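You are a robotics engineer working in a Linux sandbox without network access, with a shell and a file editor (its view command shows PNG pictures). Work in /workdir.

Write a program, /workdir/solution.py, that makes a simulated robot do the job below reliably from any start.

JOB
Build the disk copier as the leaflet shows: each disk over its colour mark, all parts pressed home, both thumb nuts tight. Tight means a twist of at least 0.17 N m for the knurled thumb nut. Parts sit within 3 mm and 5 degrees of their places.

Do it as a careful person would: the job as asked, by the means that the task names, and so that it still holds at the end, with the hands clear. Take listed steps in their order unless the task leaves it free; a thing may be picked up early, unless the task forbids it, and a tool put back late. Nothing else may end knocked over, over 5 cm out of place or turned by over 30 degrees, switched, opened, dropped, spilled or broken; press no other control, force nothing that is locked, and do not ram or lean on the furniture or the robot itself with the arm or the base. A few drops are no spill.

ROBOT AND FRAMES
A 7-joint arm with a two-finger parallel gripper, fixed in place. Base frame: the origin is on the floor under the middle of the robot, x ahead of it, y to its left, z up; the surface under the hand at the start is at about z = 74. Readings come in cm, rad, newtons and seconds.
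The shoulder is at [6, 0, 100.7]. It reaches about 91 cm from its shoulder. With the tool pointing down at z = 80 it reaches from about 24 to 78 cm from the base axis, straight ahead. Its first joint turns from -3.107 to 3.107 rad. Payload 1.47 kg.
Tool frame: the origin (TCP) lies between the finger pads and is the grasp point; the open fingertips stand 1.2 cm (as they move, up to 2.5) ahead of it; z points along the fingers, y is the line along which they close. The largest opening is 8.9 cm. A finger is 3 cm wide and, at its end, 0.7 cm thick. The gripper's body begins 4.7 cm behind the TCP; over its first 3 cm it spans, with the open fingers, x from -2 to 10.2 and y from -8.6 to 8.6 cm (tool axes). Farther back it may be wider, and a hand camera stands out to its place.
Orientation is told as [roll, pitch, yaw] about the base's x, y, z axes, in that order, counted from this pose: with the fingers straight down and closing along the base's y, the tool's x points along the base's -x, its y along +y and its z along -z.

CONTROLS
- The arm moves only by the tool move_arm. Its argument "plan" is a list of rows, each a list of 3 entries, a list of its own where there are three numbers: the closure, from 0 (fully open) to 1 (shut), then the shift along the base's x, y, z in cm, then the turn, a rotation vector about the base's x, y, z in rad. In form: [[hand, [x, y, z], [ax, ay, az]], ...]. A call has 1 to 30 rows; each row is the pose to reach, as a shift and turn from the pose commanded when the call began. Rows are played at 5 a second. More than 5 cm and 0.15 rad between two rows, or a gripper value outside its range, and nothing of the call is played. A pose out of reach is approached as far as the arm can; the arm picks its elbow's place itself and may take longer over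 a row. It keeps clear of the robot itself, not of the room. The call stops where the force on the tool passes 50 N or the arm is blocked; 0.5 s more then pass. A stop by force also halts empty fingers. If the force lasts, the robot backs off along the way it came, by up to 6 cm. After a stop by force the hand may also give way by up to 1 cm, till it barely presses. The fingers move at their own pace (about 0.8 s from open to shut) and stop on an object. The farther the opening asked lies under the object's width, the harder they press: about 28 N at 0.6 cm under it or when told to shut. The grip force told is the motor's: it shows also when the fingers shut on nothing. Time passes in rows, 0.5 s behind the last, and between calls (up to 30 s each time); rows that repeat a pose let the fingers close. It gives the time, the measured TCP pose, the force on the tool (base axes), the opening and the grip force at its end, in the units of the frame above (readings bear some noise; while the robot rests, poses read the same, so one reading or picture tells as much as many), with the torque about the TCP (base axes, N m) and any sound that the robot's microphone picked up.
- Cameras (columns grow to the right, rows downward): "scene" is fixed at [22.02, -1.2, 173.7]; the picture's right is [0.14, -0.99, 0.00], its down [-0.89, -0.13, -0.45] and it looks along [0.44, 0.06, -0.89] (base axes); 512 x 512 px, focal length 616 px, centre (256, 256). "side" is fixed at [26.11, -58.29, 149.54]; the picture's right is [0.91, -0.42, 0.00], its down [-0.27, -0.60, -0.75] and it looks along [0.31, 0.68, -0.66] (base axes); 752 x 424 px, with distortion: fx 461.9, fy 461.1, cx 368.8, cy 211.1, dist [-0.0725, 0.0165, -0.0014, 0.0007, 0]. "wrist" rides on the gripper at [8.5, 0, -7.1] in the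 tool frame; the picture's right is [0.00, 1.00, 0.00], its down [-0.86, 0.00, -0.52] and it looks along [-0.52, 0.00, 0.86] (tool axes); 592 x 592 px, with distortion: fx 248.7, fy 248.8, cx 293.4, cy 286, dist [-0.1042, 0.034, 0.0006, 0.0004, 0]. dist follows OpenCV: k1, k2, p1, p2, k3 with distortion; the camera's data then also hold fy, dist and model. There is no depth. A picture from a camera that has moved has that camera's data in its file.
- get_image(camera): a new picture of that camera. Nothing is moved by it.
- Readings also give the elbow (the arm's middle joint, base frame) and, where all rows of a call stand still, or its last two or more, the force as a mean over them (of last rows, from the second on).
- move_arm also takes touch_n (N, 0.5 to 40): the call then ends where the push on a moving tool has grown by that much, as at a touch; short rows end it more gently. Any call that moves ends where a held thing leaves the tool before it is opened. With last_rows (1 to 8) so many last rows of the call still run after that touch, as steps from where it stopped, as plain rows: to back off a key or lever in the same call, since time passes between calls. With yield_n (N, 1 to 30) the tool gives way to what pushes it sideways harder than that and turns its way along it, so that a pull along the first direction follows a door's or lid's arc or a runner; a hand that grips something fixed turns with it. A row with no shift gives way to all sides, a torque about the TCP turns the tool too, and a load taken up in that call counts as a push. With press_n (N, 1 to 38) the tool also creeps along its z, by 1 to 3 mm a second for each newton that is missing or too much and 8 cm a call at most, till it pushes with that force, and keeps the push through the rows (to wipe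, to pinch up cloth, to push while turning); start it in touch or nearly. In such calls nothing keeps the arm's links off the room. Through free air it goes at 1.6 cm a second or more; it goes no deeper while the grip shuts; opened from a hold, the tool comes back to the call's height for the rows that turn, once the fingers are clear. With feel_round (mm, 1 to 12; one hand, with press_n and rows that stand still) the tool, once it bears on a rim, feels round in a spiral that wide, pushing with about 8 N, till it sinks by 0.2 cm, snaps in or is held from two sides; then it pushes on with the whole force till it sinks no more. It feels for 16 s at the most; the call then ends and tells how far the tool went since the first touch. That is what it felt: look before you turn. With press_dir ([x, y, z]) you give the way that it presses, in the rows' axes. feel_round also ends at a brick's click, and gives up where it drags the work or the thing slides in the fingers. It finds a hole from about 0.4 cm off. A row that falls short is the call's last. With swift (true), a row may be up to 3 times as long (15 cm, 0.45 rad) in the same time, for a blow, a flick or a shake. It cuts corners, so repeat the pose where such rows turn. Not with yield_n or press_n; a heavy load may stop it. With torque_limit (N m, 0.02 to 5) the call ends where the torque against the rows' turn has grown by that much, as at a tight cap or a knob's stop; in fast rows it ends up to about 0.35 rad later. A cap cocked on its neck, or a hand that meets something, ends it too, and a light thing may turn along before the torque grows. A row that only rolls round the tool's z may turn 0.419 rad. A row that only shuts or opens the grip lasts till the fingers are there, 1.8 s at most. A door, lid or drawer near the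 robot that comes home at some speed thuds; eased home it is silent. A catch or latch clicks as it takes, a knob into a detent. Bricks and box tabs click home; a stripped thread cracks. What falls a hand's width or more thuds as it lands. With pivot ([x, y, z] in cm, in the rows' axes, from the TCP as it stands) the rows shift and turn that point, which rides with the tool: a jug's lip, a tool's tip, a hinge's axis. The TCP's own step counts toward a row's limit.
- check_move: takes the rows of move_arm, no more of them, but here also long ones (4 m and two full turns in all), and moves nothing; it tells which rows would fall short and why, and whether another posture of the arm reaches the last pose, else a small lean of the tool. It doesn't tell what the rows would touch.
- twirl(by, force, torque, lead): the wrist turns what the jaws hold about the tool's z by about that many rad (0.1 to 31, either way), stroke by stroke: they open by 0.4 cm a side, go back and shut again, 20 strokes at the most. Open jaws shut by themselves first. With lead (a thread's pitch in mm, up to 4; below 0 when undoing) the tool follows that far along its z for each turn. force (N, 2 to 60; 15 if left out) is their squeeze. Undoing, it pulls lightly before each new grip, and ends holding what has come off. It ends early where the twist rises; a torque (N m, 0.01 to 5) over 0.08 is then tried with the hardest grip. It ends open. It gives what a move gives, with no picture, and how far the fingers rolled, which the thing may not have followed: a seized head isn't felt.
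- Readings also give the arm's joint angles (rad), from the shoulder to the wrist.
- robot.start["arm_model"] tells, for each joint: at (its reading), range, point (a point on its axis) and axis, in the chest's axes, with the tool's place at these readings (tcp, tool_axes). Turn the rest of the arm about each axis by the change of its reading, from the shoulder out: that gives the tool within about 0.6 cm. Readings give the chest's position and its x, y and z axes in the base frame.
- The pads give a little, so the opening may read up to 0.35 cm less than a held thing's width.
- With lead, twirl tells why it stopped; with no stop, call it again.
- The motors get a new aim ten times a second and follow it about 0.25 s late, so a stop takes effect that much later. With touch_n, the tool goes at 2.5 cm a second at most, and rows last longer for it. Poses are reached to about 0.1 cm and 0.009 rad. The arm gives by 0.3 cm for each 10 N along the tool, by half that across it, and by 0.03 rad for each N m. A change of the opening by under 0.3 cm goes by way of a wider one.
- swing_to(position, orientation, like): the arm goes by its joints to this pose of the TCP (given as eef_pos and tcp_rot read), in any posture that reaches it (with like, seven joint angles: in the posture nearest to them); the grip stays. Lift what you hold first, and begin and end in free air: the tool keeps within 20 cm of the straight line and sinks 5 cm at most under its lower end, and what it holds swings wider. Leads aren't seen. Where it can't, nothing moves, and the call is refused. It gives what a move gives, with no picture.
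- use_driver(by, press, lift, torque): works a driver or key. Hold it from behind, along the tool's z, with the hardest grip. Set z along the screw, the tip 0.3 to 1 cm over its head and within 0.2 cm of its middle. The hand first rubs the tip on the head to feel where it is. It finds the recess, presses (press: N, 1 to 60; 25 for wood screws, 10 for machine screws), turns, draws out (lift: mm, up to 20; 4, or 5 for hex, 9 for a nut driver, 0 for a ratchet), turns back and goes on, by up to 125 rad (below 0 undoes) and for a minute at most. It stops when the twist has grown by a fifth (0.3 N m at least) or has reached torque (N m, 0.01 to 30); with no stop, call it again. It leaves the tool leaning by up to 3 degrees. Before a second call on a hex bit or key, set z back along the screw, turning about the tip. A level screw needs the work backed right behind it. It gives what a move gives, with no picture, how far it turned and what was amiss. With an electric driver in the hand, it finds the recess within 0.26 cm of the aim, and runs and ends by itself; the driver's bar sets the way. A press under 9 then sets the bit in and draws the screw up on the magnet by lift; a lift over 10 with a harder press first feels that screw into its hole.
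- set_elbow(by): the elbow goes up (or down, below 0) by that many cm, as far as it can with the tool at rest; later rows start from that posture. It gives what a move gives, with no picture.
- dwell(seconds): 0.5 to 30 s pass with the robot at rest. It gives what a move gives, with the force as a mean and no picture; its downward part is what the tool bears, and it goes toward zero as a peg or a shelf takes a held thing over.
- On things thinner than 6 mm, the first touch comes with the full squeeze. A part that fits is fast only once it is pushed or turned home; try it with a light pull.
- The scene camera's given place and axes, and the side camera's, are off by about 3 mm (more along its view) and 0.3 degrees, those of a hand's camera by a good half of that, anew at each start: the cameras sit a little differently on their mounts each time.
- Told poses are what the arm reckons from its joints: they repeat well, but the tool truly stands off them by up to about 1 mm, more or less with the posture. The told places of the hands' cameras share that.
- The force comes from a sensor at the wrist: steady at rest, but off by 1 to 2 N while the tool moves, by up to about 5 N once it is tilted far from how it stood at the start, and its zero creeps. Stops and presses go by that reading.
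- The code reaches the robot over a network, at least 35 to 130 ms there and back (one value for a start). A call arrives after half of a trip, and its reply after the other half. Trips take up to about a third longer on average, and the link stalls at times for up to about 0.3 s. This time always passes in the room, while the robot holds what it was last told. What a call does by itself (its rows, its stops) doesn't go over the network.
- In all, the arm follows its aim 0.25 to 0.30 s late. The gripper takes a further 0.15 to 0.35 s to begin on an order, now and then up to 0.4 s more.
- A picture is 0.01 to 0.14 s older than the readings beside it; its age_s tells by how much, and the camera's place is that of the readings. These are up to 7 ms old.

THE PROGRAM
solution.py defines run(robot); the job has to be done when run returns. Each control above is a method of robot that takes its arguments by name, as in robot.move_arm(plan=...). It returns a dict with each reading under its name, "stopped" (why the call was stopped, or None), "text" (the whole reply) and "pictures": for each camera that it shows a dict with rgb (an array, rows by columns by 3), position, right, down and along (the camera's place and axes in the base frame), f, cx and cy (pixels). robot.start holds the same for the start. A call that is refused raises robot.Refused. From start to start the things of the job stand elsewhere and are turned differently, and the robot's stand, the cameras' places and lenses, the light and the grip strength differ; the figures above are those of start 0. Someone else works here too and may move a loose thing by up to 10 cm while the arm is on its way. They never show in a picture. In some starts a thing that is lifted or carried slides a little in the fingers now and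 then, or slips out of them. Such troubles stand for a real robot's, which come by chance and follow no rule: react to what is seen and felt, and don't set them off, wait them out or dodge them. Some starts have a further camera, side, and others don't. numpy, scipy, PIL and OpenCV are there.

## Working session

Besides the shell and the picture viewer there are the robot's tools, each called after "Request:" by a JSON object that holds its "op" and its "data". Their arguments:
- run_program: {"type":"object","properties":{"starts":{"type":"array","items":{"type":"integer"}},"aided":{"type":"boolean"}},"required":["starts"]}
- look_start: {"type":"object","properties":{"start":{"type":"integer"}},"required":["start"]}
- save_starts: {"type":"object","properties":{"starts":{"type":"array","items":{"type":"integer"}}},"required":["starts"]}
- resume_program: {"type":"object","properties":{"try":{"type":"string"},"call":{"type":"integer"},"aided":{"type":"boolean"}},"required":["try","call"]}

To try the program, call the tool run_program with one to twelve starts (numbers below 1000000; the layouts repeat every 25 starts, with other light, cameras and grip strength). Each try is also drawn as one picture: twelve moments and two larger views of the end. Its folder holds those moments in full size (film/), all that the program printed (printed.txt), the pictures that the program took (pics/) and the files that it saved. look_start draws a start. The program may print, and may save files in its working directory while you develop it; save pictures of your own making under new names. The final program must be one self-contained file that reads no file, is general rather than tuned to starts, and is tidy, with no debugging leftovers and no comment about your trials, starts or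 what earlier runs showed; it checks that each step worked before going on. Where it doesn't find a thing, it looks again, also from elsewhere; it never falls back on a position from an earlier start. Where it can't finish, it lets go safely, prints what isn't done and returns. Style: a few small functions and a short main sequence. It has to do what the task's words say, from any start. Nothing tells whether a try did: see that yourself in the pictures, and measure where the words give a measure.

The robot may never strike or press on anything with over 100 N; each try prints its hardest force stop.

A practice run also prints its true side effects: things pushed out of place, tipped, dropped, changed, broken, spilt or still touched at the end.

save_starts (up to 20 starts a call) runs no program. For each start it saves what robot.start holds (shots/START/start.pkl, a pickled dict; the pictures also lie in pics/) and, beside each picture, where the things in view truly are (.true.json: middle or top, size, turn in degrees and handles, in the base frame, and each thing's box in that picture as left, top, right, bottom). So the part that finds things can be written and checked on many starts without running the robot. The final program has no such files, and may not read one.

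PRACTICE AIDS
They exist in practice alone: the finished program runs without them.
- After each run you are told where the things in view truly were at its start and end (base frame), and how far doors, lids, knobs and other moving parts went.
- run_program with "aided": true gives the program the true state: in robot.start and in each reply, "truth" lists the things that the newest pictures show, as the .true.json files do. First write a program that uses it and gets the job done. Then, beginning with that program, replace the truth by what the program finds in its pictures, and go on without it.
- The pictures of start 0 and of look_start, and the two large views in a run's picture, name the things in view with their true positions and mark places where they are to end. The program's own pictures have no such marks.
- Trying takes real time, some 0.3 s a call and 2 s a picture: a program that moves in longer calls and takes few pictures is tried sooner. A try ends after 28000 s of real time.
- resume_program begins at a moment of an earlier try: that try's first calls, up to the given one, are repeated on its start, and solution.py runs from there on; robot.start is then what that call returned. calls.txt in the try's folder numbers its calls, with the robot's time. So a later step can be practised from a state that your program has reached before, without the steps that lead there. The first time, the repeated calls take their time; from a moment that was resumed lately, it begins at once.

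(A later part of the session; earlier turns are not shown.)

```bash
cd /workdir && awk '/^STEP left nut/,/^STEP right nut/' runs/027_start501/log.txt | cut -c1-330 | head -90
```

```text
STEP left nut call 504
PLAN left nut 2.01 2.4 [0.0, 0.0, 2.75, 0.0, 0.0, 60.0] 5 cpu 0.1
  #505 move_arm {'n': 30, 'd': [4.25, -24.45, 4.48]} t 1074.1 [48.65, -29.4, 98.4] F [-0.6, -0.3, -0.2] M [0.08, -0.11, 0.01] o 5.32 0.0 J [-0.463, 0.155, -0.154, 1.806, 0.03, 1.187, 1.059]
  #506 move_arm {'n': 11, 'd': [-1.7, -7.58, -4.73]} t 1076.9 [47.02, -36.95, 93.67] F [-0.6, -0.2, -0.3] M [0.05, -0.12, 0.02] o 5.36 0.0
  #507 swing_to {} t 1078.1 [46.98, -36.97, 93.68] F [-0.6, -0.2, -0.2] M [0.06, -0.11, 0.02] o 5.36 0.2 J [-0.742, 0.3, 0.009, 1.745, 0.0, 1.1, 2.061]
  #508 move_arm {'n': 3, 'd': [0.0, 0.0, 0.0]} t 1079.7 [46.98, -36.97, 93.67] F [-0.3, 0.0, -0.1] M [0.01, -0.07, 0.02] o 3.24 0.1
  #509 pic wrist
refit left nut [0.01, 0.0, -0.0, -0.0, 0.0, -0.0] 0.92 61
  #510 move_arm {'n': 7, 'd': [0.01, -0.01, -14.88]} t 1081.8 [46.96, -37.0, 78.78] F [-0.7, -0.3, 0.0] M [0.07, -0.13, 0.02] o 3.24 0.0
  #511 pic wrist
refit left nut [-0.04, -0.01, -0.0, -0.0, 0.0, -0.01] 0.93 61
refit left nut [0.01, 0.0, -0.0, -0.0, 0.0, -0.0] 0.9 122
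  #512 move_arm {'touch_n': 6, 'n': 5, 'd': [-0.03, 0.02, -2.06]} t 1083.8 [46.96, -36.98, 76.76] F [-0.3, -0.4, -0.1] M [0.09, -0.07, 0.01] o 3.24 0.0
  #513 move_arm {'n': 3, 'd': [0.0, 0.0, 0.0]} t 1085.6 [46.96, -36.97, 76.76] F [-0.5, -0.2, 0.0] M [0.08, -0.1, 0.02] o 2.4 24.8
  #514 move_arm {'n': 6, 'd': [0.0, 0.0, 2.5]} t 1087.4 [46.95, -36.96, 79.2] F [-0.6, -0.1, -0.5] M [0.04, -0.12, 0.03] o 2.4 24.7
  #515 move_arm {'n': 30, 'd': [-6.69, 36.25, 21.51]} t 1094.1 [40.24, -0.71, 100.68] F [-0.1, -0.3, -0.5] M [0.08, -0.04, 0.02] o 2.4 25.0 J [-0.237, -0.463, 0.183, 2.36, 0.086, 1.244, -0.716]
  #516 move_arm {'n': 9, 'd': [-4.23, 4.39, -6.57]} t 1096.5 [36.0, 3.66, 94.11] F [-0.3, -0.2, -0.4] M [0.05, -0.07, 0.02] o 2.4 24.6
  #517 swing_to {} t 1097.5 [36.02, 3.65, 94.22] F [-0.4, -0.4, -0.5] M [0.07, -0.08, 0.01] o 2.4 24.4 J [0.115, -0.565, 0.003, 2.628, 0.007, 1.077, -1.178]
  #518 pic wrist
inhand same [0.85, 0.85, 0.85] 
refit base [-0.17, 0.08, 0.0, -0.01, -0.01, -0.06] 0.63 238 T [-0.04, -0.16, -0.05] yaw -0.1 tilt 0
  #519 move_arm {'n': 5, 'd': [-0.06, 0.19, 1.99]} t 1099.3 [35.95, 3.91, 96.2] F [-0.6, 0.0, -0.6] M [0.03, -0.12, 0.02] o 2.4 24.7
  #520 move_arm {'touch_n': 6, 'n': 6, 'd': [0.0, -0.0, -2.0]} t 1101.1 [35.98, 3.91, 94.15] F [-0.5, -0.1, -0.7] M [0.04, -0.11, 0.02] o 2.4 24.7
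  #521 pic wrist
inhand same [0.8, 0.8, 0.8] 
refit base [0.01, -0.0, -0.0, -0.01, -0.0, 0.04] 0.72 220 T [-0.05, -0.15, -0.05] yaw -0.2 tilt 0
  #522 move_arm {'n': 3, 'd': [0.01, -0.01, -0.7]} t 1102.6 [35.92, 3.9, 93.5] F [-0.4, -0.4, -0.5] M [0.08, -0.09, 0.02] o 2.4 25.4
  #523 move_arm {'touch_n': 4, 'n': 13, 'd': [0.0, -0.0, -1.5]} t 1105.1 [35.97, 3.9, 92.61] F [-0.6, 0.0, 0.2] M [0.01, -0.09, 0.02] o 2.4 24.8 stopped in row 10: touch the
  #524 move_arm {'n': 21, 'd': [0.01, 0.02, -0.1]} t 1109.9 [35.96, 3.65, 92.54] F [-1.0, -5.7, 0.4] M [-0.11, -0.05, 0.04] o 2.24 25.0 J [-0.407, -0.614, 0.494, 2.653, 0.314, 1.066, 1.157]
  #525 move_arm {'touch_n': 3, 'n': 10, 'd': [0.0, 0.0, 0.8]} t 1111.0 [35.96, 3.65, 92.54] F [-0.8, -3.3, -0.4] M [0.03, -0.1, 0.04] o 2.24 24.9 stopped in row 3: touch the 
  #526 move_arm {'n': 3, 'd': [0.0, 0.0, 0.02]} t 1112.2 [35.96, 3.65, 92.54] F [-1.3, -5.7, 0.4] M [-0.04, -0.13, 0.04] o 2.24 25.2
  #527 move_arm {'n': 3, 'd': [0.0, 0.0, 0.0]} t 1114.2 [35.96, 3.65, 92.54] F [-0.4, -0.3, -0.2] M [0.08, -0.1, 0.02] o 2.76 0.0
  #528 move_arm {'n': 4, 'd': [0.0, 0.0, 2.53]} t 1115.6 [35.97, 3.92, 95.1] F [-0.1, -0.1, -0.2] M [0.03, -0.05, 0.02] o 2.76 0.0
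  #529 move_arm {'n': 3, 'd': [0.0, 0.0, 0.0]} t 1117.0 [35.97, 3.92, 95.1] F [-0.5, 0.0, -0.4] M [0.01, -0.11, 0.02] o 3.16 0.1
  #530 move_arm {'n': 25, 'd': [-0.0, -0.01, 0.26]} t 1122.7 [35.98, 3.85, 95.34] F [-0.6, -0.2, -0.2] M [0.07, -0.12, 0.02] o 3.16 0.1 J [0.239, -0.578, -0.101, 2.601, -0.058, 1.117, -1.375]
  #531 swing_to {} t 1123.5 [35.97, 3.86, 95.35] F [-0.4, -0.2, -0.3] M [0.06, -0.09, 0.02] o 3.16 0.0 J [0.155, -0.576, -0.026, 2.602, -0.012, 1.115, -1.415]
  #532 move_arm {'touch_n': 6, 'n': 6, 'd': [0.0, 0.0, -3.0]} t 1125.7 [35.97, 3.89, 92.34] F [-0.5, -0.1, -0.2] M [0.05, -0.11, 0.02] o 3.16 0.2
  #533 twirl {'by': 25.132741228718345, 'lead': 0.8, 'torque': 0.22} t 1195.1 [35.95, 3.7, 92.18] F [-0.3, 0.0, -0.1] M [0.02, -0.08, 0.02] o 3.68 0.0 J [-0.232, -0.567, 0.33, 2.665, 0.215, 1.033, 2.927] fingers rolled: 20.263 strokes: 7
  #534 move_arm {'n': 3, 'd': [0.0, 0.0, 0.0]} t 1196.5 [35.94, 3.7, 92.18] F [-0.3, 0.0, 0.1] M [0.03, -0.07, 0.01] o 3.2 0.1
  #535 move_arm {'n': 5, 'd': [0.0, 0.0, 3.5]} t 1198.1 [35.91, 3.72, 95.71] F [-0.4, 0.0, -0.3] M [0.03, -0.1, 0.02] o 3.2 0.1
  #536 move_arm {'n': 3, 'd': [0.0, 0.0, 0.0]} t 1199.3 [35.9, 3.72, 95.69] F [-0.5, -0.2, 0.0] M [0.06, -0.11, 0.02] o 3.2 0.1
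  #537 move_arm {'n': 30, 'd': [-9.05, -1.73, 6.99]} t 1200.7 [21.08, 1.9, 97.58] F [-0.3, -0.3, 0.0] M [0.09, -0.09, 0.02] o 3.2 0.1 J [-0.234, -1.314, 0.201, 2.833, 0.206, 1.618, 2.815] out of reach, approached as far as the arm can: row 4 (row 4: the arm would meet the robot's body; short by 1.0 cm and 0.0 rad)
  #538 move_arm {'n': 30, 'd': [9.66, 0.89, 3.96]} t 1201.6 [21.07, 1.89, 97.56] F [-0.4, -0.2, -0.1] M [0.06, -0.08, 0.02] o 3.2 0.1 J [-0.234, -1.309, 0.204, 2.833, 0.204, 1.618, 2.817] out of reach, approached as far as the arm can: row 1 (row 1: the arm would meet the robot's body; short by 4.0 cm and 0.0 rad)
  #539 swing_to {} t 1202.6 [21.07, 1.9, 97.53] F [-0.2, 0.0, -0.1] M [0.03, -0.06, 0.02] o 3.2 0.0 J [-0.077, -1.286, 0.112, 2.838, 0.117, 1.593, 2.946]
  #540 swing_to {} t 1203.4 [21.07, 1.9, 97.55] F [-0.3, -0.4, 0.0] M [0.08, -0.07, 0.01] o 3.2 0.1 J [-0.077, -1.288, 0.113, 2.836, 0.117, 1.593, 2.946]
  #541 swing_to {} t 1204.2 [21.07, 1.9, 97.55] F [-0.5, -0.3, 0.0] M [0.07, -0.09, 0.02] o 3.2 0.0 J [-0.077, -1.286, 0.113, 2.836, 0.117, 1.593, 2.946]
  #542 swing_to {} t 1205.0 [21.07, 1.9, 97.55] F [-0.2, -0.2, -0.1] M [0.06, -0.05, 0.02] o 3.2 0.1 J [-0.077, -1.286, 0.113, 2.836, 0.117, 1.593, 2.946]
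  #543 move_arm {'n': 30, 'd': [8.45, 0.11, 4.59]} t 1205.8 [21.07, 1.9, 97.55] F [-0.4, -0.2, -0.1] M [0.07, -0.09, 0.01] o 3.2 0.1 J [-0.077, -1.286, 0.113, 2.836, 0.117, 1.593, 2.946] out of reach, approached as far as the arm can: row 1 (row 1: the arm would meet the robot's body; short by 3.5 cm and 0.0 rad)
  #544 swing_to {} t 1206.6 [21.07, 1.9, 97.55] F [-0.2, -0.2, 0.1] M [0.07, -0.06, 0.02] o 3.2 0.0 J [-0.077, -1.286, 0.113, 2.836, 0.117, 1.593, 2.946]
  #545 swing_to {} t 1207.4 [21.07, 1.9, 97.55] F [-0.4, -0.1, 0.0] M [0.05, -0.08, 0.01] o 3.2 0.1 J [-0.077, -1.286, 0.113, 2.836, 0.117, 1.593, 2.946]
  #546 swing_to {} t 1208.2 [21.07, 1.9, 97.55] F [-0.1, -0.1, -0.1] M [0.05, -0.04, 0.02] o 3.2 0.1 J [-0.077, -1.286, 0.113, 2.836, 0.117, 1.593, 2.946]
  #547 swing_to {} t 1209.0 [21.07, 1.9, 97.55] F [-0.4, -0.2, 0.0] M [0.07, -0.09, 0.02] o 3.2 0.1 J [-0.077, -1.286, 0.113, 2.836, 0.117, 1.593, 2.946]
PRINT Trouble with the left nut: the arm was stopped: out of reach.
  #548 move_arm {'n': 3, 'd': [0.0, 0.0, 0.0]} t 1210.6 [21.07, 1.9, 97.55] F [-0.5, -0.3, -0.2] M [0.08, -0.1, 0.02] o 3.72 0.1
  #549 move_arm {'n': 6, 'd': [0.0, 0.0, 5.0]} t 1212.4 [21.03, 1.9, 102.49] F [-0.5, 0.0, -0.2] M [0.04, -0.11, 0.02] o 3.72 0.0
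  #550 move_arm {'n': 8, 'd': [-13.89, -1.75, 0.0]} t 1213.4 [16.06, 1.27, 102.53] F [-0.2, -0.3, 0.0] M [0.08, -0.06, 0.02] o 3.72 0.1 out of reach, approached as far as the arm can: row 2 (row 2: the arm would meet the robot's body; short by 1.9 cm and 0.0 rad)
  #551 swing_to {} t 1214.5 [16.06, 1.26, 102.54] F [-0.6, -0.6, 0.1] M [0.11, -0.12, 0.01] o 3.72 0.0 J [-0.049, -1.422, 0.051, 2.709, 0.061, 1.859, 2.964]
  #552 move_arm {'n': 6, 'd': [-8.88, -1.12, 0.02]} t 1215.3 [14.82, 1.14, 102.51] F [-0.3, -0.1, 0.1] M [0.05, -0.07, 0.01] o 3.72 0.1 out of reach, approached as far as the arm can: row 1 (row 1: the arm would meet the robot's body; short by 2.8 cm and 0.0 rad)
  #553 swing_to {} t 1216.1 [14.82, 1.15, 102.53] F [-0.5, 0.1, 0.1] M [0.03, -0.09, 0.02] o 3.72 0.0 J [-0.049, -1.471, 0.044, 2.712, 0.056, 1.904, 2.962]
  #554 move_arm {'n': 6, 'd': [-7.64, -0.99, 0.04]} t 1216.9 [14.63, 1.15, 102.52] F [-0.6, -0.3, -0.1] M [0.07, -0.11, 0.02] o 3.72 0.0 out of reach, approached as far as the arm can: row 1 (row 1: the arm would meet the robot's body; short by 2.8 cm and 0.0 rad)
PRINT Trouble with the left nut: the arm was stopped: out of reach.
  #555 move_arm {'n': 3, 'd': [0.0, 0.0, 0.0]} t 1218.6 [14.63, 1.15, 102.53] F [-0.5, -0.1, 0.0] M [0.05, -0.11, 0.02] o 4.2 0.0
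  #556 move_arm {'n': 6, 'd': [0.0, 0.0, 5.0]} t 1220.4 [14.6, 1.13, 107.51] F [-0.3, -0.2, 0.1] M [0.06, -0.07, 0.01] o 4.2 0.0
  #557 move_arm {'n': 6, 'd': [-5.95, -0.79, 0.0]} t 1221.2 [13.09, 0.94, 107.49] F [-0.4, -0.1, 0.1] M [0.05, -0.08, 0.02] o 4.2 0.0 out of reach, approached as far as the arm can: row 1 (row 1: the arm would meet the robot's body; short by 1.5 cm and 0.0 rad)
  #558 swing_to {} t 1222.2 [13.08, 0.93, 107.5] F [-0.5, -0.2, 0.0] M [0.07, -0.11, 0.0] o 4.2 0.1 J [-0.049, -1.41, 0.028, 2.538, 0.04, 2.018, 2.962]
  #559 move_arm {'n': 5, 'd': [-4.41, -0.58, 0.03]} t 1223.0 [12.26, 0.78, 107.52] F [-0.5, -0.1, 0.0] M [0.04, -0.11, 0.02] o 4.2 0.1 out of reach, approached as far as the arm can: row 1 (row 1: the arm would meet the robot's body; short by 3.1 cm and 0.0 rad)
  #560 swing_to {} t 1223.8 [12.27, 0.79, 107.52] F [-0.6, 0.0, -0.1] M [0.04, -0.12, 0.01] o 4.2 0.0 J [-0.052, -1.436, 0.024, 2.538, 0.037, 2.044, 2.955]
  #561 move_arm {'n': 5, 'd': [-3.58, -0.42, 0.0]} t 1224.6 [12.15, 0.78, 107.5] F [-0.4, -0.1, 0.0] M [0.05, -0.09, 0.01] o 4.2 0.2 out of reach, approached as far as the arm can: row 1 (row 1: the arm would meet the robot's body; short by 3.9 cm and 0.0 rad)
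  #562 swing_to {} t 1225.4 [12.16, 0.78, 107.5] F [-0.5, -0.1, 0.0] M [0.05, -0.1, 0.01] o 4.2 0.1 J [-0.052, -1.44, 0.024, 2.538, 0.037, 2.047, 2.955]
PRINT Trouble with the left nut: the arm was stopped: out of reach.
  #563 move_arm {'n': 3, 'd': [0.0, 0.0, 0.0]} t 1227.0 [12.16, 0.78, 107.5] F [-0.3, -0.2, 0.0] M [0.06, -0.08, 0.01] o 4.72 0.0
  #564 move_arm {'n': 6, 'd': [0.0, 0.0, 5.0]} t 1228.8 [12.16, 0.75, 112.49] F [-0.4, 0.1, 0.0] M [0.02, -0.08, 0.02] o 4.72 0.2
  #565 move_arm {'n': 5, 'd': [-3.97, -0.5, 0.0]} t 1230.4 [8.18, 0.28, 112.5] F [-0.6, -0.3, -0.1] M [0.08, -0.12, 0.01] o 4.72 0.0
  #566 swing_to {} t 1231.4 [8.18, 0.29, 112.5] F [-0.6, -0.2, -0.1] M [0.05, -0.12, 0.01] o 4.72 0.0 J [-0.155, -1.414, 0.009, 2.342, 0.021, 2.22, 2.845]
  #567 swing_to {} t 1232.3 [8.17, 0.28, 112.5] F [-0.2, -0.3, 0.0] M [0.06, -0.06, 0.02] o 4.72 0.1 J [-0.087, -1.414, 0.005, 2.342, 0.017, 2.218, 2.911]
AGAIN left nut call 567
  #568 move_arm {'n': 16, 'd': [39.68, -3.28, -13.8]} t 1236.1 [47.88, -3.0, 98.68] F [-0.5, 0.0, -0.2] M [0.02, -0.1, 0.01] o 4.72 0.0 J [-0.351, 0.009, 0.332, 1.944, -0.093, 1.421, 2.793]
  #569 swing_to {} t 1237.2 [47.87, -3.0, 98.69] F [-0.5, -0.1, 0.0] M [0.04, -0.12, 0.01] o 4.72 0.0 J [-0.351, 0.009, 0.332, 1.944, -0.093, 1.421, 2.793]
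  #570 swing_to {} t 1238.4 [47.87, -3.0, 98.69] F [-0.4, -0.1, 0.0] M [0.04, -0.09, 0.01] o 4.72 0.0 J [-0.351, 0.009, 0.332, 1.944, -0.093, 1.421, 2.793]
  #571 swing_to {} t 1239.5 [47.87, -3.0, 98.69] F [-0.5, 0.1, 0.0] M [0.02, -0.11, 0.01] o 4.72 0.1 J [-0.351, 0.009, 0.332, 1.944, -0.093, 1.421, 2.793]
  #572 swing_to {} t 1240.6 [47.87, -3.0, 98.69] F [-0.6, 0.0, -0.2] M [0.02, -0.12, 0.01] o 4.72 0.0 J [-0.351, 0.009, 0.332, 1.944, -0.093, 1.421, 2.793]
  #573 pic wrist
  #574 move_arm {'n': 30, 'd': [14.55, 4.58, -0.67]} t 1247.3 [62.38, 1.52, 97.97] F [-0.4, 0.0, -0.2] M [0.03, -0.08, 0.02] o 4.72 0.0 J [-0.476, 0.428, 0.644, 1.52, -0.272, 1.339, -0.981]
  #575 move_arm {'n': 12, 'd': [4.06, 1.7, -0.68]} t 1250.3 [66.45, 3.29, 97.4] F [-0.5, -0.2, 0.0] M [0.06, -0.11, 0.01] o 4.72 0.0
  #576 swing_to {} t 1251.5 [66.44, 3.31, 97.38] F [-0.4, -0.2, -0.4] M [0.05, -0.09, 0.01] o 4.72 0.1 J [-0.342, 0.527, 0.545, 1.382, -0.272, 1.312, -2.199]
  #577 swing_to {} t 1252.6 [66.44, 3.28, 97.36] F [-0.4, -0.2, 0.0] M [0.06, -0.08, 0.01] o 4.72 0.0 J [-0.133, 0.482, 0.251, 1.389, -0.119, 1.29, -2.286]
  #578 swing_to {} t 1253.6 [66.5, 3.32, 97.37] F [-0.4, 0.0, 0.1] M [0.04, -0.09, 0.01] o 4.72 0.0 J [0.026, 0.473, 0.038, 1.386, -0.017, 1.286, -2.347]
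  #579 pic wrist
  #580 move_arm {'n': 30, 'd': [-0.01, -22.21, 0.04]} t 1260.3 [66.43, -18.92, 97.37] F [-0.3, -0.3, 0.1] M [0.07, -0.08, 0.02] o 4.72 0.1 J [0.105, 0.672, -0.651, 1.197, 0.394, 1.395, 1.136]
  #581 move_arm {'n': 11, 'd': [-1.52, -6.14, -0.04]} t 1263.1 [64.96, -25.04, 97.31] F [-0.4, 0.0, 0.1] M [0.04, -0.09, 0.01] o 4.72 0.0
```

```bash
cd /workdir && awk '/^STEP right nut/,0' runs/027_start505/log.txt | grep -v "pic wrist" | cut -c1-200 | grep -v swing_to | head -60
```

```text
STEP right nut call 634
PLAN right nut 2.46 2.4 [0.0, 0.0, 2.75, 0.0, 0.0, 90.0] 3 cpu 0.1
  #635 move_arm {'n': 15, 'd': [14.29, -28.22, -1.68]} t 1534.0 [68.62, -28.35, 93.94] F [-0.7, 0.6, 0.8] M [-0.1, -0.09, 0.04] o 3.15 0.0 J [-0.393, 0.906, -0.079, 0.775, 0.061, 1.464, -0.485]
  #637 move_arm {'n': 3, 'd': [0.0, 0.0, 0.0]} t 1536.1 [68.61, -28.32, 93.9] F [-0.4, 0.7, 0.8] M [-0.09, -0.04, 0.04] o 3.15 0.1
refit right nut [-0.01, -0.02, -0.0, -0.0, -0.0, -0.03] 0.78 61
  #639 move_arm {'n': 7, 'd': [1.84, -0.83, -13.31]} t 1538.3 [70.46, -29.14, 80.61] F [-0.4, 0.6, 1.0] M [-0.09, -0.04, 0.03] o 3.15 0.1
refit right nut [-0.01, 0.02, -0.0, -0.0, 0.0, -0.01] 0.9 62
refit right nut [0.0, -0.0, -0.0, -0.0, 0.0, -0.01] 0.84 123
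  #641 move_arm {'touch_n': 6, 'n': 5, 'd': [-0.01, -0.01, -2.06]} t 1540.3 [70.42, -29.19, 78.58] F [-0.5, 0.5, 0.6] M [-0.08, -0.06, 0.03] o 3.15 0.0
  #642 move_arm {'n': 3, 'd': [0.0, 0.0, 0.0]} t 1542.2 [70.42, -29.19, 78.59] F [-0.3, 0.4, 0.8] M [-0.07, -0.05, 0.03] o 2.25 27.8
  #643 move_arm {'n': 6, 'd': [0.0, 0.0, 2.5]} t 1544.0 [70.44, -29.16, 81.06] F [-0.4, 0.6, 0.4] M [-0.09, -0.04, 0.03] o 2.25 27.8
  #644 move_arm {'n': 13, 'd': [-15.88, 4.98, 13.14]} t 1546.0 [64.03, -26.97, 97.55] F [0.3, 0.6, 1.7] M [-0.13, 0.02, 0.04] o 0.0 22.8 J [-0.45, 0.621, 0.024, 1.148, -0.016, 1.374, -0.681] stopped i
PRINT Trouble with the right nut: it slipped out of the fingers.
  #645 move_arm {'n': 3, 'd': [0.0, 0.0, 0.0]} t 1547.9 [64.05, -26.92, 97.5] F [-0.3, 0.6, 0.8] M [-0.08, -0.02, 0.03] o 0.4 0.1
  #646 move_arm {'n': 6, 'd': [0.0, 0.0, 5.0]} t 1549.7 [64.04, -26.93, 102.56] F [-0.3, 0.6, 0.7] M [-0.08, -0.03, 0.03] o 0.4 0.1
  #647 move_arm {'n': 5, 'd': [0.0, 0.0, 0.0]} t 1551.3 [64.04, -26.93, 102.56] F [-0.2, 0.7, 0.6] M [-0.1, -0.01, 0.04] o 0.4 0.1
AGAIN right nut call 648
  #649 move_arm {'n': 25, 'd': [-21.02, 15.4, -5.21]} t 1557.9 [43.02, -11.57, 97.33] F [-0.6, 0.7, 0.7] M [-0.09, -0.08, 0.04] o 0.4 0.1 J [-0.216, -0.278, -0.079, 2.309, -0.024, 1.108, 2.327]
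  #651 move_arm {'n': 30, 'd': [19.54, 7.12, 1.17]} t 1564.6 [62.56, -4.42, 98.55] F [-0.6, 0.8, 0.1] M [-0.11, -0.06, 0.02] o 0.4 0.0 J [-0.117, 0.323, 0.047, 1.573, -0.017, 1.248, -1.436]
  #652 move_arm {'n': 10, 'd': [3.85, 2.98, -1.17]} t 1567.2 [66.42, -1.45, 97.36] F [-0.6, 0.8, 0.6] M [-0.11, -0.07, 0.03] o 0.4 0.0
  #655 move_arm {'n': 30, 'd': [-0.23, -22.16, 0.1]} t 1575.0 [66.15, -23.63, 97.5] F [-0.5, 0.8, 0.6] M [-0.12, -0.06, 0.03] o 0.4 0.1 J [0.007, 0.737, -0.668, 1.096, 0.438, 1.438, 1.134]
  #656 move_arm {'n': 11, 'd': [-1.7, -6.11, -0.1]} t 1577.8 [64.44, -29.71, 97.38] F [-0.4, 0.7, 0.6] M [-0.11, -0.05, 0.02] o 0.4 0.0
  #661 move_arm {'n': 30, 'd': [2.44, -5.54, -2.21]} t 1588.1 [66.89, -35.28, 95.15] F [-0.1, 0.4, 0.7] M [-0.05, 0.01, 0.02] o 0.4 0.0 J [-0.794, 0.785, 0.527, 1.082, -0.51, 1.204, -1.447]
  #662 move_arm {'n': 10, 'd': [0.54, -1.17, -0.41]} t 1590.8 [67.49, -36.45, 94.68] F [-0.3, 0.7, 0.4] M [-0.09, -0.02, 0.02] o 0.4 0.1
  #666 move_arm {'n': 30, 'd': [-18.61, -9.01, 2.04]} t 1600.0 [48.8, -45.43, 96.72] F [-0.5, 0.4, 0.6] M [-0.05, -0.05, 0.05] o 0.4 0.1 J [-0.37, 0.565, -0.606, 1.377, 0.3, 1.239, 0.894]
  #667 move_arm {'n': 13, 'd': [-6.51, -1.08, 0.58]} t 1603.2 [42.32, -46.5, 97.36] F [-0.5, 0.5, 0.7] M [-0.06, -0.04, 0.03] o 0.4 0.2 J [-0.246, 0.569, -0.901, 1.466, 0.45, 1.323, 2.082]
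  #672 move_arm {'n': 30, 'd': [4.27, 21.18, 0.58]} t 1613.5 [46.57, -25.35, 97.93] F [-0.6, 0.5, 0.3] M [-0.07, -0.08, 0.03] o 0.4 0.0 J [-0.89, 0.023, 0.335, 1.981, -0.009, 1.14, -1.309]
  #673 move_arm {'n': 11, 'd': [-0.79, 5.54, -0.58]} t 1616.3 [45.82, -19.82, 97.35] F [-0.7, 0.5, 0.4] M [-0.06, -0.08, 0.03] o 0.4 0.0
refit base [-0.01, -0.06, -0.0, 0.01, 0.01, -0.24] 0.67 1131 T [-0.01, 0.1, -0.05] yaw -0.2 tilt 0
refit base [-0.01, -0.06, -0.0, 0.01, 0.01, -0.24] 0.67 1131 T [-0.01, 0.1, -0.05] yaw -0.2 tilt 0
refit tray [0.0, -0.0, -0.0, -0.01, 0.0, 0.05] 0.85 1536
refit tray [0.0, -0.0, -0.0, -0.01, 0.0, 0.04] 0.85 1536
refit rack [-0.01, -0.06, 0.0, -0.02, 0.01, -0.09] 0.84 567
refit rack [-0.01, -0.06, 0.0, -0.02, 0.01, -0.09] 0.84 567
  #676 move_arm {'n': 30, 'd': [5.17, -4.57, 4.32]} t 1626.2 [50.95, -24.39, 101.66] F [-0.2, 0.3, 0.5] M [-0.04, -0.01, 0.04] o 0.4 0.1 J [-0.508, 0.113, 0.012, 1.761, -0.002, 1.265, 1.623]
  #677 move_arm {'n': 8, 'd': [0.77, -0.76, 0.64]} t 1628.4 [51.76, -25.15, 102.28] F [-0.6, 0.5, 0.7] M [-0.08, -0.07, 0.03] o 0.4 0.1
  #679 move_arm {'n': 16, 'd': [3.74, -1.73, 0.0]} t 1632.5 [55.5, -26.82, 102.35] F [-0.9, 0.3, 0.6] M [-0.05, -0.12, 0.04] o 0.4 0.0 J [-0.557, 0.298, 0.073, 1.499, -0.023, 1.347, 0.726]
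  #681 move_arm {'n': 15, 'd': [1.72, 3.52, 0.0]} t 1636.2 [57.21, -23.33, 102.34] F [-0.6, 0.4, 0.4] M [-0.06, -0.07, 0.04] o 0.4 0.0 J [-0.621, 0.3, 0.236, 1.506, -0.073, 1.34, -0.677]
  #684 move_arm {'n': 16, 'd': [-3.67, 1.89, 0.0]} t 1641.3 [53.51, -21.49, 102.31] F [-0.6, 0.6, 0.5] M [-0.08, -0.08, 0.03] o 0.4 0.3 J [-0.536, 0.15, 0.124, 1.7, -0.024, 1.295, -2.3]
  #686 move_arm {'n': 30, 'd': [14.74, -8.23, -14.19]} t 1652.3 [68.26, -29.67, 88.12] F [-0.5, 0.6, 1.1] M [-0.08, -0.06, 0.04] o 0.4 0.1 J [-0.248, 0.944, -0.403, 0.923, 0.33, 1.33, 1.517]
  #687 move_arm {'n': 8, 'd': [1.33, -0.9, -3.54]} t 1654.6 [69.63, -30.57, 84.52] F [-0.7, 0.9, 0.8] M [-0.12, -0.07, 0.04] o 0.4 0.1
  #691 move_arm {'n': 16, 'd': [0.23, 1.48, -0.07]} t 1660.7 [69.81, -29.13, 84.56] F [-0.4, 0.8, 0.4] M [-0.08, -0.03, 0.03] o 0.4 0.1 J [-0.511, 0.812, 0.195, 1.272, -0.403, 0.923, 1.016]
  #694 move_arm {'n': 15, 'd': [-0.74, -1.62, 0.0]} t 1665.5 [69.13, -30.77, 84.52] F [-0.5, 0.5, 0.5] M [-0.08, -0.04, 0.0] o 0.4 0.0 J [-0.791, 0.857, 0.44, 1.267, -0.183, 0.902, -0.735]
  #697 move_arm {'n': 16, 'd': [0.98, 1.14, 0.07]} t 1670.7 [70.05, -29.54, 84.55] F [-0.9, 1.0, 0.9] M [-0.14, -0.11, 0.04] o 0.4 0.1 J [-0.56, 1.061, 0.309, 0.792, -0.276, 1.321, -2.255]
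locate right nut [ 70.3 -30.3  76.3] 4 1.66 [70.42, -29.74, 75.42, -85.61, -5.53, -176.6] cpu 16.2
PLAN right nut inf 0 None None cpu 0.0
ASIDE right nut
PLAN right nut inf 0 None None cpu 9.3
PLAN right nut inf 0 None None cpu 5.3
PLAN right nut inf 0 None None cpu 2.3
PRINT Trouble with the right nut: the fingers cannot get at the right nut.
  #700 move_arm {'n': 3, 'd': [0.0, 0.0, 0.0]} t 1703.7 [70.08, -29.61, 84.56] F [-0.5, 0.8, 0.7] M [-0.09, -0.06, 0.04] o 0.8 0.0
  #701 move_arm {'n': 6, 'd': [0.0, 0.0, 5.0]} t 1705.5 [70.09, -29.6, 89.57] F [-1.0, 0.7, 0.6] M [-0.09, -0.13, 0.04] o 0.8 0.1
  #702 move_arm {'n': 5, 'd': [-1.82, 0.84, 4.35]} t 1707.1 [68.26, -28.73, 93.93] F [-0.9, 0.9, 1.0] M [-0.12, -0.12, 0.04] o 0.8 0.1
AGAIN right nut call 702
  #703 move_arm {'n': 30, 'd': [-21.19, 15.17, 4.95]} t 1713.8 [47.04, -13.55, 98.85] F [-0.7, 0.9, 0.4] M [-0.11, -0.07, 0.04] o 0.8 0.1 J [0.026, -0.148, -0.326, 2.131, -0.052, 1.148, 1.789]
  #704 move_arm {'n': 7, 'd': [-4.1, 2.0, -1.53]} t 1715.8 [42.96, -11.59, 97.33] F [-0.5, 0.9, 0.4] M [-0.11, -0.05, 0.05] o 0.8 0.1
  #707 move_arm {'n': 30, 'd': [19.54, 7.14, 1.17]} t 1723.8 [62.53, -4.49, 98.58] F [-1.0, 0.9, 0.7] M [-0.11, -0.14, 0.03] o 0.8 0.1 J [-0.138, 0.318, 0.068, 1.581, -0.021, 1.243, -1.442]
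  #708 move_arm {'n': 10, 'd': [3.85, 2.99, -1.17]} t 1726.4 [66.31, -1.47, 97.34] F [-0.8, 0.9, 0.8] M [-0.12, -0.1, 0.04] o 0.8 0.2
  #711 move_arm {'n': 30, 'd': [-0.21, -22.16, 0.1]} t 1734.3 [66.14, -23.59, 97.45] F [-0.6, 0.9, 0.4] M [-0.11, -0.06, 0.04] o 0.8 0.1 J [0.009, 0.74, -0.672, 1.093, 0.44, 1.442, 1.129]
```

```bash
cd /workdir && cat src/20_parts.py
```

```text
# ---------------------------------------------------------------- the kit

# solid: what it fills; edges: what shows of it; grips: solids with the axis to pinch them along;
# alike: the turns that leave it the same; marks: eight points on its top that lack its colour, and eight that have it.
Shape = namedtuple("Shape", "solid edges colour grips alike marks", defaults=((), (np.eye(4),), np.zeros((0, 3))))
HALF_TURNS = [turn(k * PI * Z) for k in range(2)]
QUARTER_TURNS = [turn(k * PI / 2 * Z) for k in range(4)]
ATTITUDES = [turn(k * PI / 2 * axis) for k, axis in ((0, X), (1, X), (-1, X), (1, Y), (-1, Y), (2, X))]
DISK_COLOURS = ("red", "orange", "yellow", "green", "blue", "white")
NUTS = ("left nut", "right nut")
LOOSE = ("fan", "power module", "heat sink", *NUTS)
LEAFLETS = ("first leaflet", "second leaflet", "third leaflet")
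DISK_X = -5.02 + 1.7 * np.arange(6)
POST_X, POST_TOP, STUD_TOP = 12.0, 14.7, 15.9
TABLE, BOARD, SLAB, RESTS = 74.0, 2.48, 1.8, 1.2
WIDEST = 8.9
PITCH = 0.08

# Where each part ends on the base, in the leaflet's order; mouth is the height at which it enters, and glides
# is how far above its seat it may be left to its guides where the fingers have no room farther down.
Seat = namedtuple("Seat", "x y z yaw mouth snaps glides", defaults=(False, 0))
SEATS = {
    "power module": Seat(9.8, -2.8, 2.7, 0, 3.1, True), "heat sink": Seat(9.8, 2.8, 2.7, 0, 3.1, True),
    "outer memory": Seat(7.5, 0, 2.7, 0, 3.2, True), "inner memory": Seat(5.6, 0, 2.7, 0, 3.2, True),
    "fan": Seat(-7.43, 0, 2.5, 0, 3.7),
    "boot stick": Seat(-11.35, -3.41, 2.7, 0, 3.3, True), "dust filter": Seat(-9.82, 0, 2.5, 0, 3.85),
    "back wall": Seat(-0.77, 3.72, 1.1, 0, 2.5), "front wall": Seat(-0.77, -3.72, 1.1, PI, 2.5),
    **{f"{colour} disk": Seat(x, 0, 3.12, 0, 9.9, True, 1.3) for colour, x in zip(DISK_COLOURS, DISK_X)},
    "top bar": Seat(0, 0, POST_TOP, 0, STUD_TOP, False, 0.6),
    "left nut": Seat(-POST_X, 0, POST_TOP + 0.6, 0, STUD_TOP),
    "right nut": Seat(POST_X, 0, POST_TOP + 0.6, 0, STUD_TOP),
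}


def edges_of(*solids):
    return np.concatenate([outline(solid) for solid in solids])


def patch(x, y, z, half_x, half_y):
    return box((x - half_x, x + half_x), (y - half_y, y + half_y), (z, z))


def face_ring(radius, x, z):
    return ring(radius, 0, z, x, 16)[..., [2, 0, 1]]


def base_shape():
    rims = [(9.8, 2.8, 3.09, 1.48, 1.49), (9.8, -2.8, 3.07, 1.4, 1.79), (7.5, 0, 3.16, 0.37, 3.69),
            (5.6, 0, 3.16, 0.37, 3.69), (-7.52, 0, 3.65, 0.97, 3.31), (-9.9, 0, 3.83, 0.485, 3.41),
            (-11.47, -3.44, 3.29, 0.46, 0.9)]
    marks = [patch(x, -4.68, BOARD, 0.5, 0.37) for x in DISK_X]
    tongues = [patch(x, -0.7, 3.045, 0.11, 1.51) for x in DISK_X]
    slots = [patch(-0.78, y, BOARD, 5.25, 0.22) for y in (-3.77, 3.77)]
    body = box(12.91, 4.95, (0, BOARD - 0.03))
    sockets = [box((x - a, x + a), (y - b, y + b), (0, z)) for x, y, z, a, b in rims]
    posts = [cylinder(r, (0, z), x) for x in (-POST_X, POST_X) for r, z in ((0.63, POST_TOP), (0.27, STUD_TOP))]
    rings = [ring(r, x, 0, z) for x in (-POST_X, POST_X) for r, z in ((0.6, POST_TOP), (0.15, STUD_TOP))]
    edges = edges_of(body, *marks, *tongues, *slots, *(patch(*rim) for rim in rims))
    return Shape(union([body, *sockets, *posts]), np.concatenate([edges, *rings]), "dark")


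def block_shape(x, y, z, colour, alike, prints=()):
    body = box(x / 2, y / 2, z)
    grips = [(body, axis) for axis in range(3) if 2 * body.halves[0, axis] < WIDEST - 1]
    return Shape(body, np.concatenate([outline(body), *prints]), colour, grips, alike)


def tabbed_shape(thick, wide, high, tab, top, colour, alike, prints):
    """A plate with a tab on its upper edge."""
    body, lug = box(thick / 2, wide / 2, (0, high)), box(thick / 2, tab, (high, top))
    path = [(-wide / 2, 0), (-wide / 2, high), (tab[0], high), (tab[0], top), (tab[1], top), (tab[1], high),
            (wide / 2, high), (wide / 2, 0)]
    a, b = (np.c_[np.full(8, side * thick / 2), path] for side in (-1, 1))
    edges = [np.stack(pair, axis=1) for pair in ((a, b), (a, np.roll(a, 1, 0)), (b, np.roll(b, 1, 0)))]
    both = union([body, lug])
    return Shape(both, np.concatenate(edges + prints), colour, [(body, 1), (lug, 1), (both, 0)], alike)


def disk_shape(colour):
    panels = [box((x, x), 3.09, (0.3, 9.3)) for x in (-0.47, 0.47)] + [box((0.47, 0.47), 2.6, (2.55, 8.46))]
    look = "pale" if colour == "white" else f"{colour} frame"
    return tabbed_shape(0.94, 7.0, 10.0, (-2.86, -0.56), 11.47, look, [np.eye(4)], [edges_of(*panels)])


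def power_shape():
    caps = [ring(0.39, 0, y, 1.8, 8) for y in (-0.7, 0.7)]
    marks = np.concatenate([ring(r, 0, y, 1.8, 4)[:, 0] for r in (0.1, 0.47) for y in (-0.7, 0.7)])
    return block_shape(2.2, 3.0, (0, 1.8), "black", HALF_TURNS, caps)._replace(marks=marks)


def sink_shape():
    rows = (-0.78, -0.26, 0.26, 0.78)
    slits = union(box((1.2, 1.2), (y - 0.08, y + 0.08), (0.4, 2.0)) for y in rows)
    sides = [outline(slits.at(quarter)) for quarter in QUARTER_TURNS]
    tops = [outline(patch(0, y, 2.0, 1.2, 0.08).at(quarter)) for y in rows for quarter in QUARTER_TURNS[:2]]
    return block_shape(2.4, 2.4, (0, 2.0), "gold", QUARTER_TURNS, sides + tops)


def memory_shape():
    card = box(0.06, 3.4, (0, 3.0))
    chips = [box(0.14, (y - 0.66, y + 0.66), (0.9, 2.78)) for y in (-2.47, -0.83, 0.83, 2.47)]
    contacts = [box(0.07, y, (0, 0.5)) for y in ((-3.25, 0.85), (1.05, 3.25))]
    body = box(0.15, 3.4, (0, 3.0))
    return Shape(union([card, *chips]), edges_of(card, *chips, *contacts), "black", [(body, 1), (body, 0)])


def stick_shape():
    plug = box(0.22, 0.6, (0, 1.14))
    shape = block_shape(0.78, 1.64, (1.14, 4.46), "purple", HALF_TURNS, [outline(plug)])
    return shape._replace(solid=union([shape.solid, plug]))


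def wall_shape():
    plate = box(5.2, 0.2, (0, 8.8))
    ribs = [box((max(x - 0.3, -5.2), min(x + 0.3, 5.2)), (-0.6, -0.2), (1.6, 8.25)) for x in np.arange(-3, 4) * 1.7]
    return Shape(union([plate, *ribs]), edges_of(plate, *ribs), "grey", [(box(5.2, (-0.6, 0.2), (0, 8.8)), 1)])


def nut_shape():
    rings = [ring(r, 0, 0, z, count) for z in (0, 1.2) for r, count in ((1.2, 16), (0.26, 6))]
    return Shape(cylinder(1.2, (0, 1.2)), np.concatenate(rings), "gold", [(box(0.4, 1.2, (0, 1.2)), 1)],
                 [turn(k * PI / 6 * Z) for k in range(6)], np.concatenate([ring(r, 0, 0, 1.2, 8)[:, 0] for r in (0.08, 0.7)]))


def slab_shape(*prints):
    body = box(7.34, 13.45, (0, SLAB))
    return Shape(body, edges_of(body, *prints), "beige")


def leaflet_shape():
    sheet = box(21, (0, 0.3), (0, 29.7)).at(turn(-0.51 * X))
    return Shape(sheet, outline(sheet), "paper")


SHAPES = {
    **dict.fromkeys(LEAFLETS, leaflet_shape()),
    "battery": Shape(box(11.4, 3.1, (0, 3.1)), None, "dark"),
    "cell holder": Shape(union([box(1.85, 4.25, (0, 1.4)), box(1.0, 3.4, (1.4, 2.5))]), None, "pink"),
    "bar rests": Shape(union(box((x - 0.6, x + 0.6), 3, (-RESTS, 0)) for x in (-7.75, 7.75)), None, "beige"),
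    "base": base_shape(),
    "rack": slab_shape(),
    "tray": slab_shape(patch(-4.5, 7.0, SLAB, 0.79, 3.07)),
    "power module": power_shape(),
    "heat sink": sink_shape(),
    "outer memory": memory_shape(), "inner memory": memory_shape(),
    "fan": block_shape(1.5, 6.0, (0, 6.0), "black", HALF_TURNS,
                       [face_ring(r, side * x, 3.0) for r, x in ((2.77, 0.75), (1.05, 0.75)) for side in (-1, 1)]),
    "boot stick": stick_shape(),
    "dust filter": tabbed_shape(0.46, 6.16, 6.18, (-1.06, 1.06), 7.78, "white", HALF_TURNS,
                                [face_ring(2.67, x, 3.0) for x in (-0.23, 0.23)]),
    "back wall": wall_shape(), "front wall": wall_shape(),
    **{f"{colour} disk": disk_shape(colour) for colour in DISK_COLOURS},
    "top bar": block_shape(26.2, 4.78, (0, 0.6), "dark", HALF_TURNS,
                           [ring(0.33, x, 0, 0.6, 8) for x in (-POST_X, POST_X)]),
    "left nut": nut_shape(), "right nut": nut_shape(),
}

MARKS = np.array([[(x + k, -4.68, BOARD) for k in (-0.2, 0, 0.2)] for x in DISK_X])      # the base's colour marks
RACK_FRONT = box(7.34, (-13.45, 5.5), (0, SLAB))      # what the disks leave in sight of the rack

# The slots of the rack and the tray, in their frames.
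FAN_SLOT = flat(-4.5, 7.0, 0.4, 0)
DISK_SLOTS = [flat(x, 9.0, 0.4, 0) for x in 2.4 * (np.arange(6) - 2.5)]
SLOTS = {
    "back wall": ("rack", flat(0, 0.5, 0.4, 0)), "front wall": ("rack", flat(0, -5.0, 0.4, 0)),
    "dust filter": ("rack", flat(0, -11.0, 0.4, PI / 2)), "boot stick": ("tray", flat(-5.0, -9.5, 1.0, 0)),
    "inner memory": ("tray", flat(0.5, 7.0, 0.8, 0)), "outer memory": ("tray", flat(4.5, 7.0, 0.8, 0)),
}


LENS = frame([8.5, 0, -7.05], [Y, [-0.856, 0, -0.517], [-0.517, 0, 0.856]])      # the camera in the tool frame


def fingertip(opening):
    """How far the fingertips stand ahead of the TCP."""
    return np.sqrt(5.14 ** 2 - (opening / 2 - 1) ** 2) - 2.59


def hand_solid(inner, outer=None):
    """The gripper and its camera in the tool frame, for all openings from inner to outer."""
    outer = inner if outer is None else outer
    tip, a, b = max(fingertip(inner), fingertip(outer)), inner / 2, outer / 2
    finger = union([box(1.5, (a, b + 0.7), (tip - 4.7, tip)), box(0.85, (a, b + 1.3), (tip - 4.7, tip - 0.95)),
                    box(1.4, (a, b + 1.7), (-5, tip - 3.9)), box(1.4, (a, b + 3.3), (-6, tip - 5.0)),
                    box(1.4, (a, 5.1 + 0.41 * outer), (-9, tip - 6.0))])
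    body = [box((-2.1, 3.0), 5.2, (-7.7, -4.7)), box((-2.6, 3.2), 5.2, (-10, -7.7)), box((-3.1, 3.5), 5.0, (-12.5, -10)),
            box(3.75, 4.7, (-29, -12.5)), box((-5.7, -3), 1.55, (-11.4, -8.15)),
            box((7.0, 10.8), 1.5, (-10.4, -6.4)), box((3, 8), 0.6, (-12.8, -9))]
    return union([finger, finger.at(turn(PI * Z)), *body])
```

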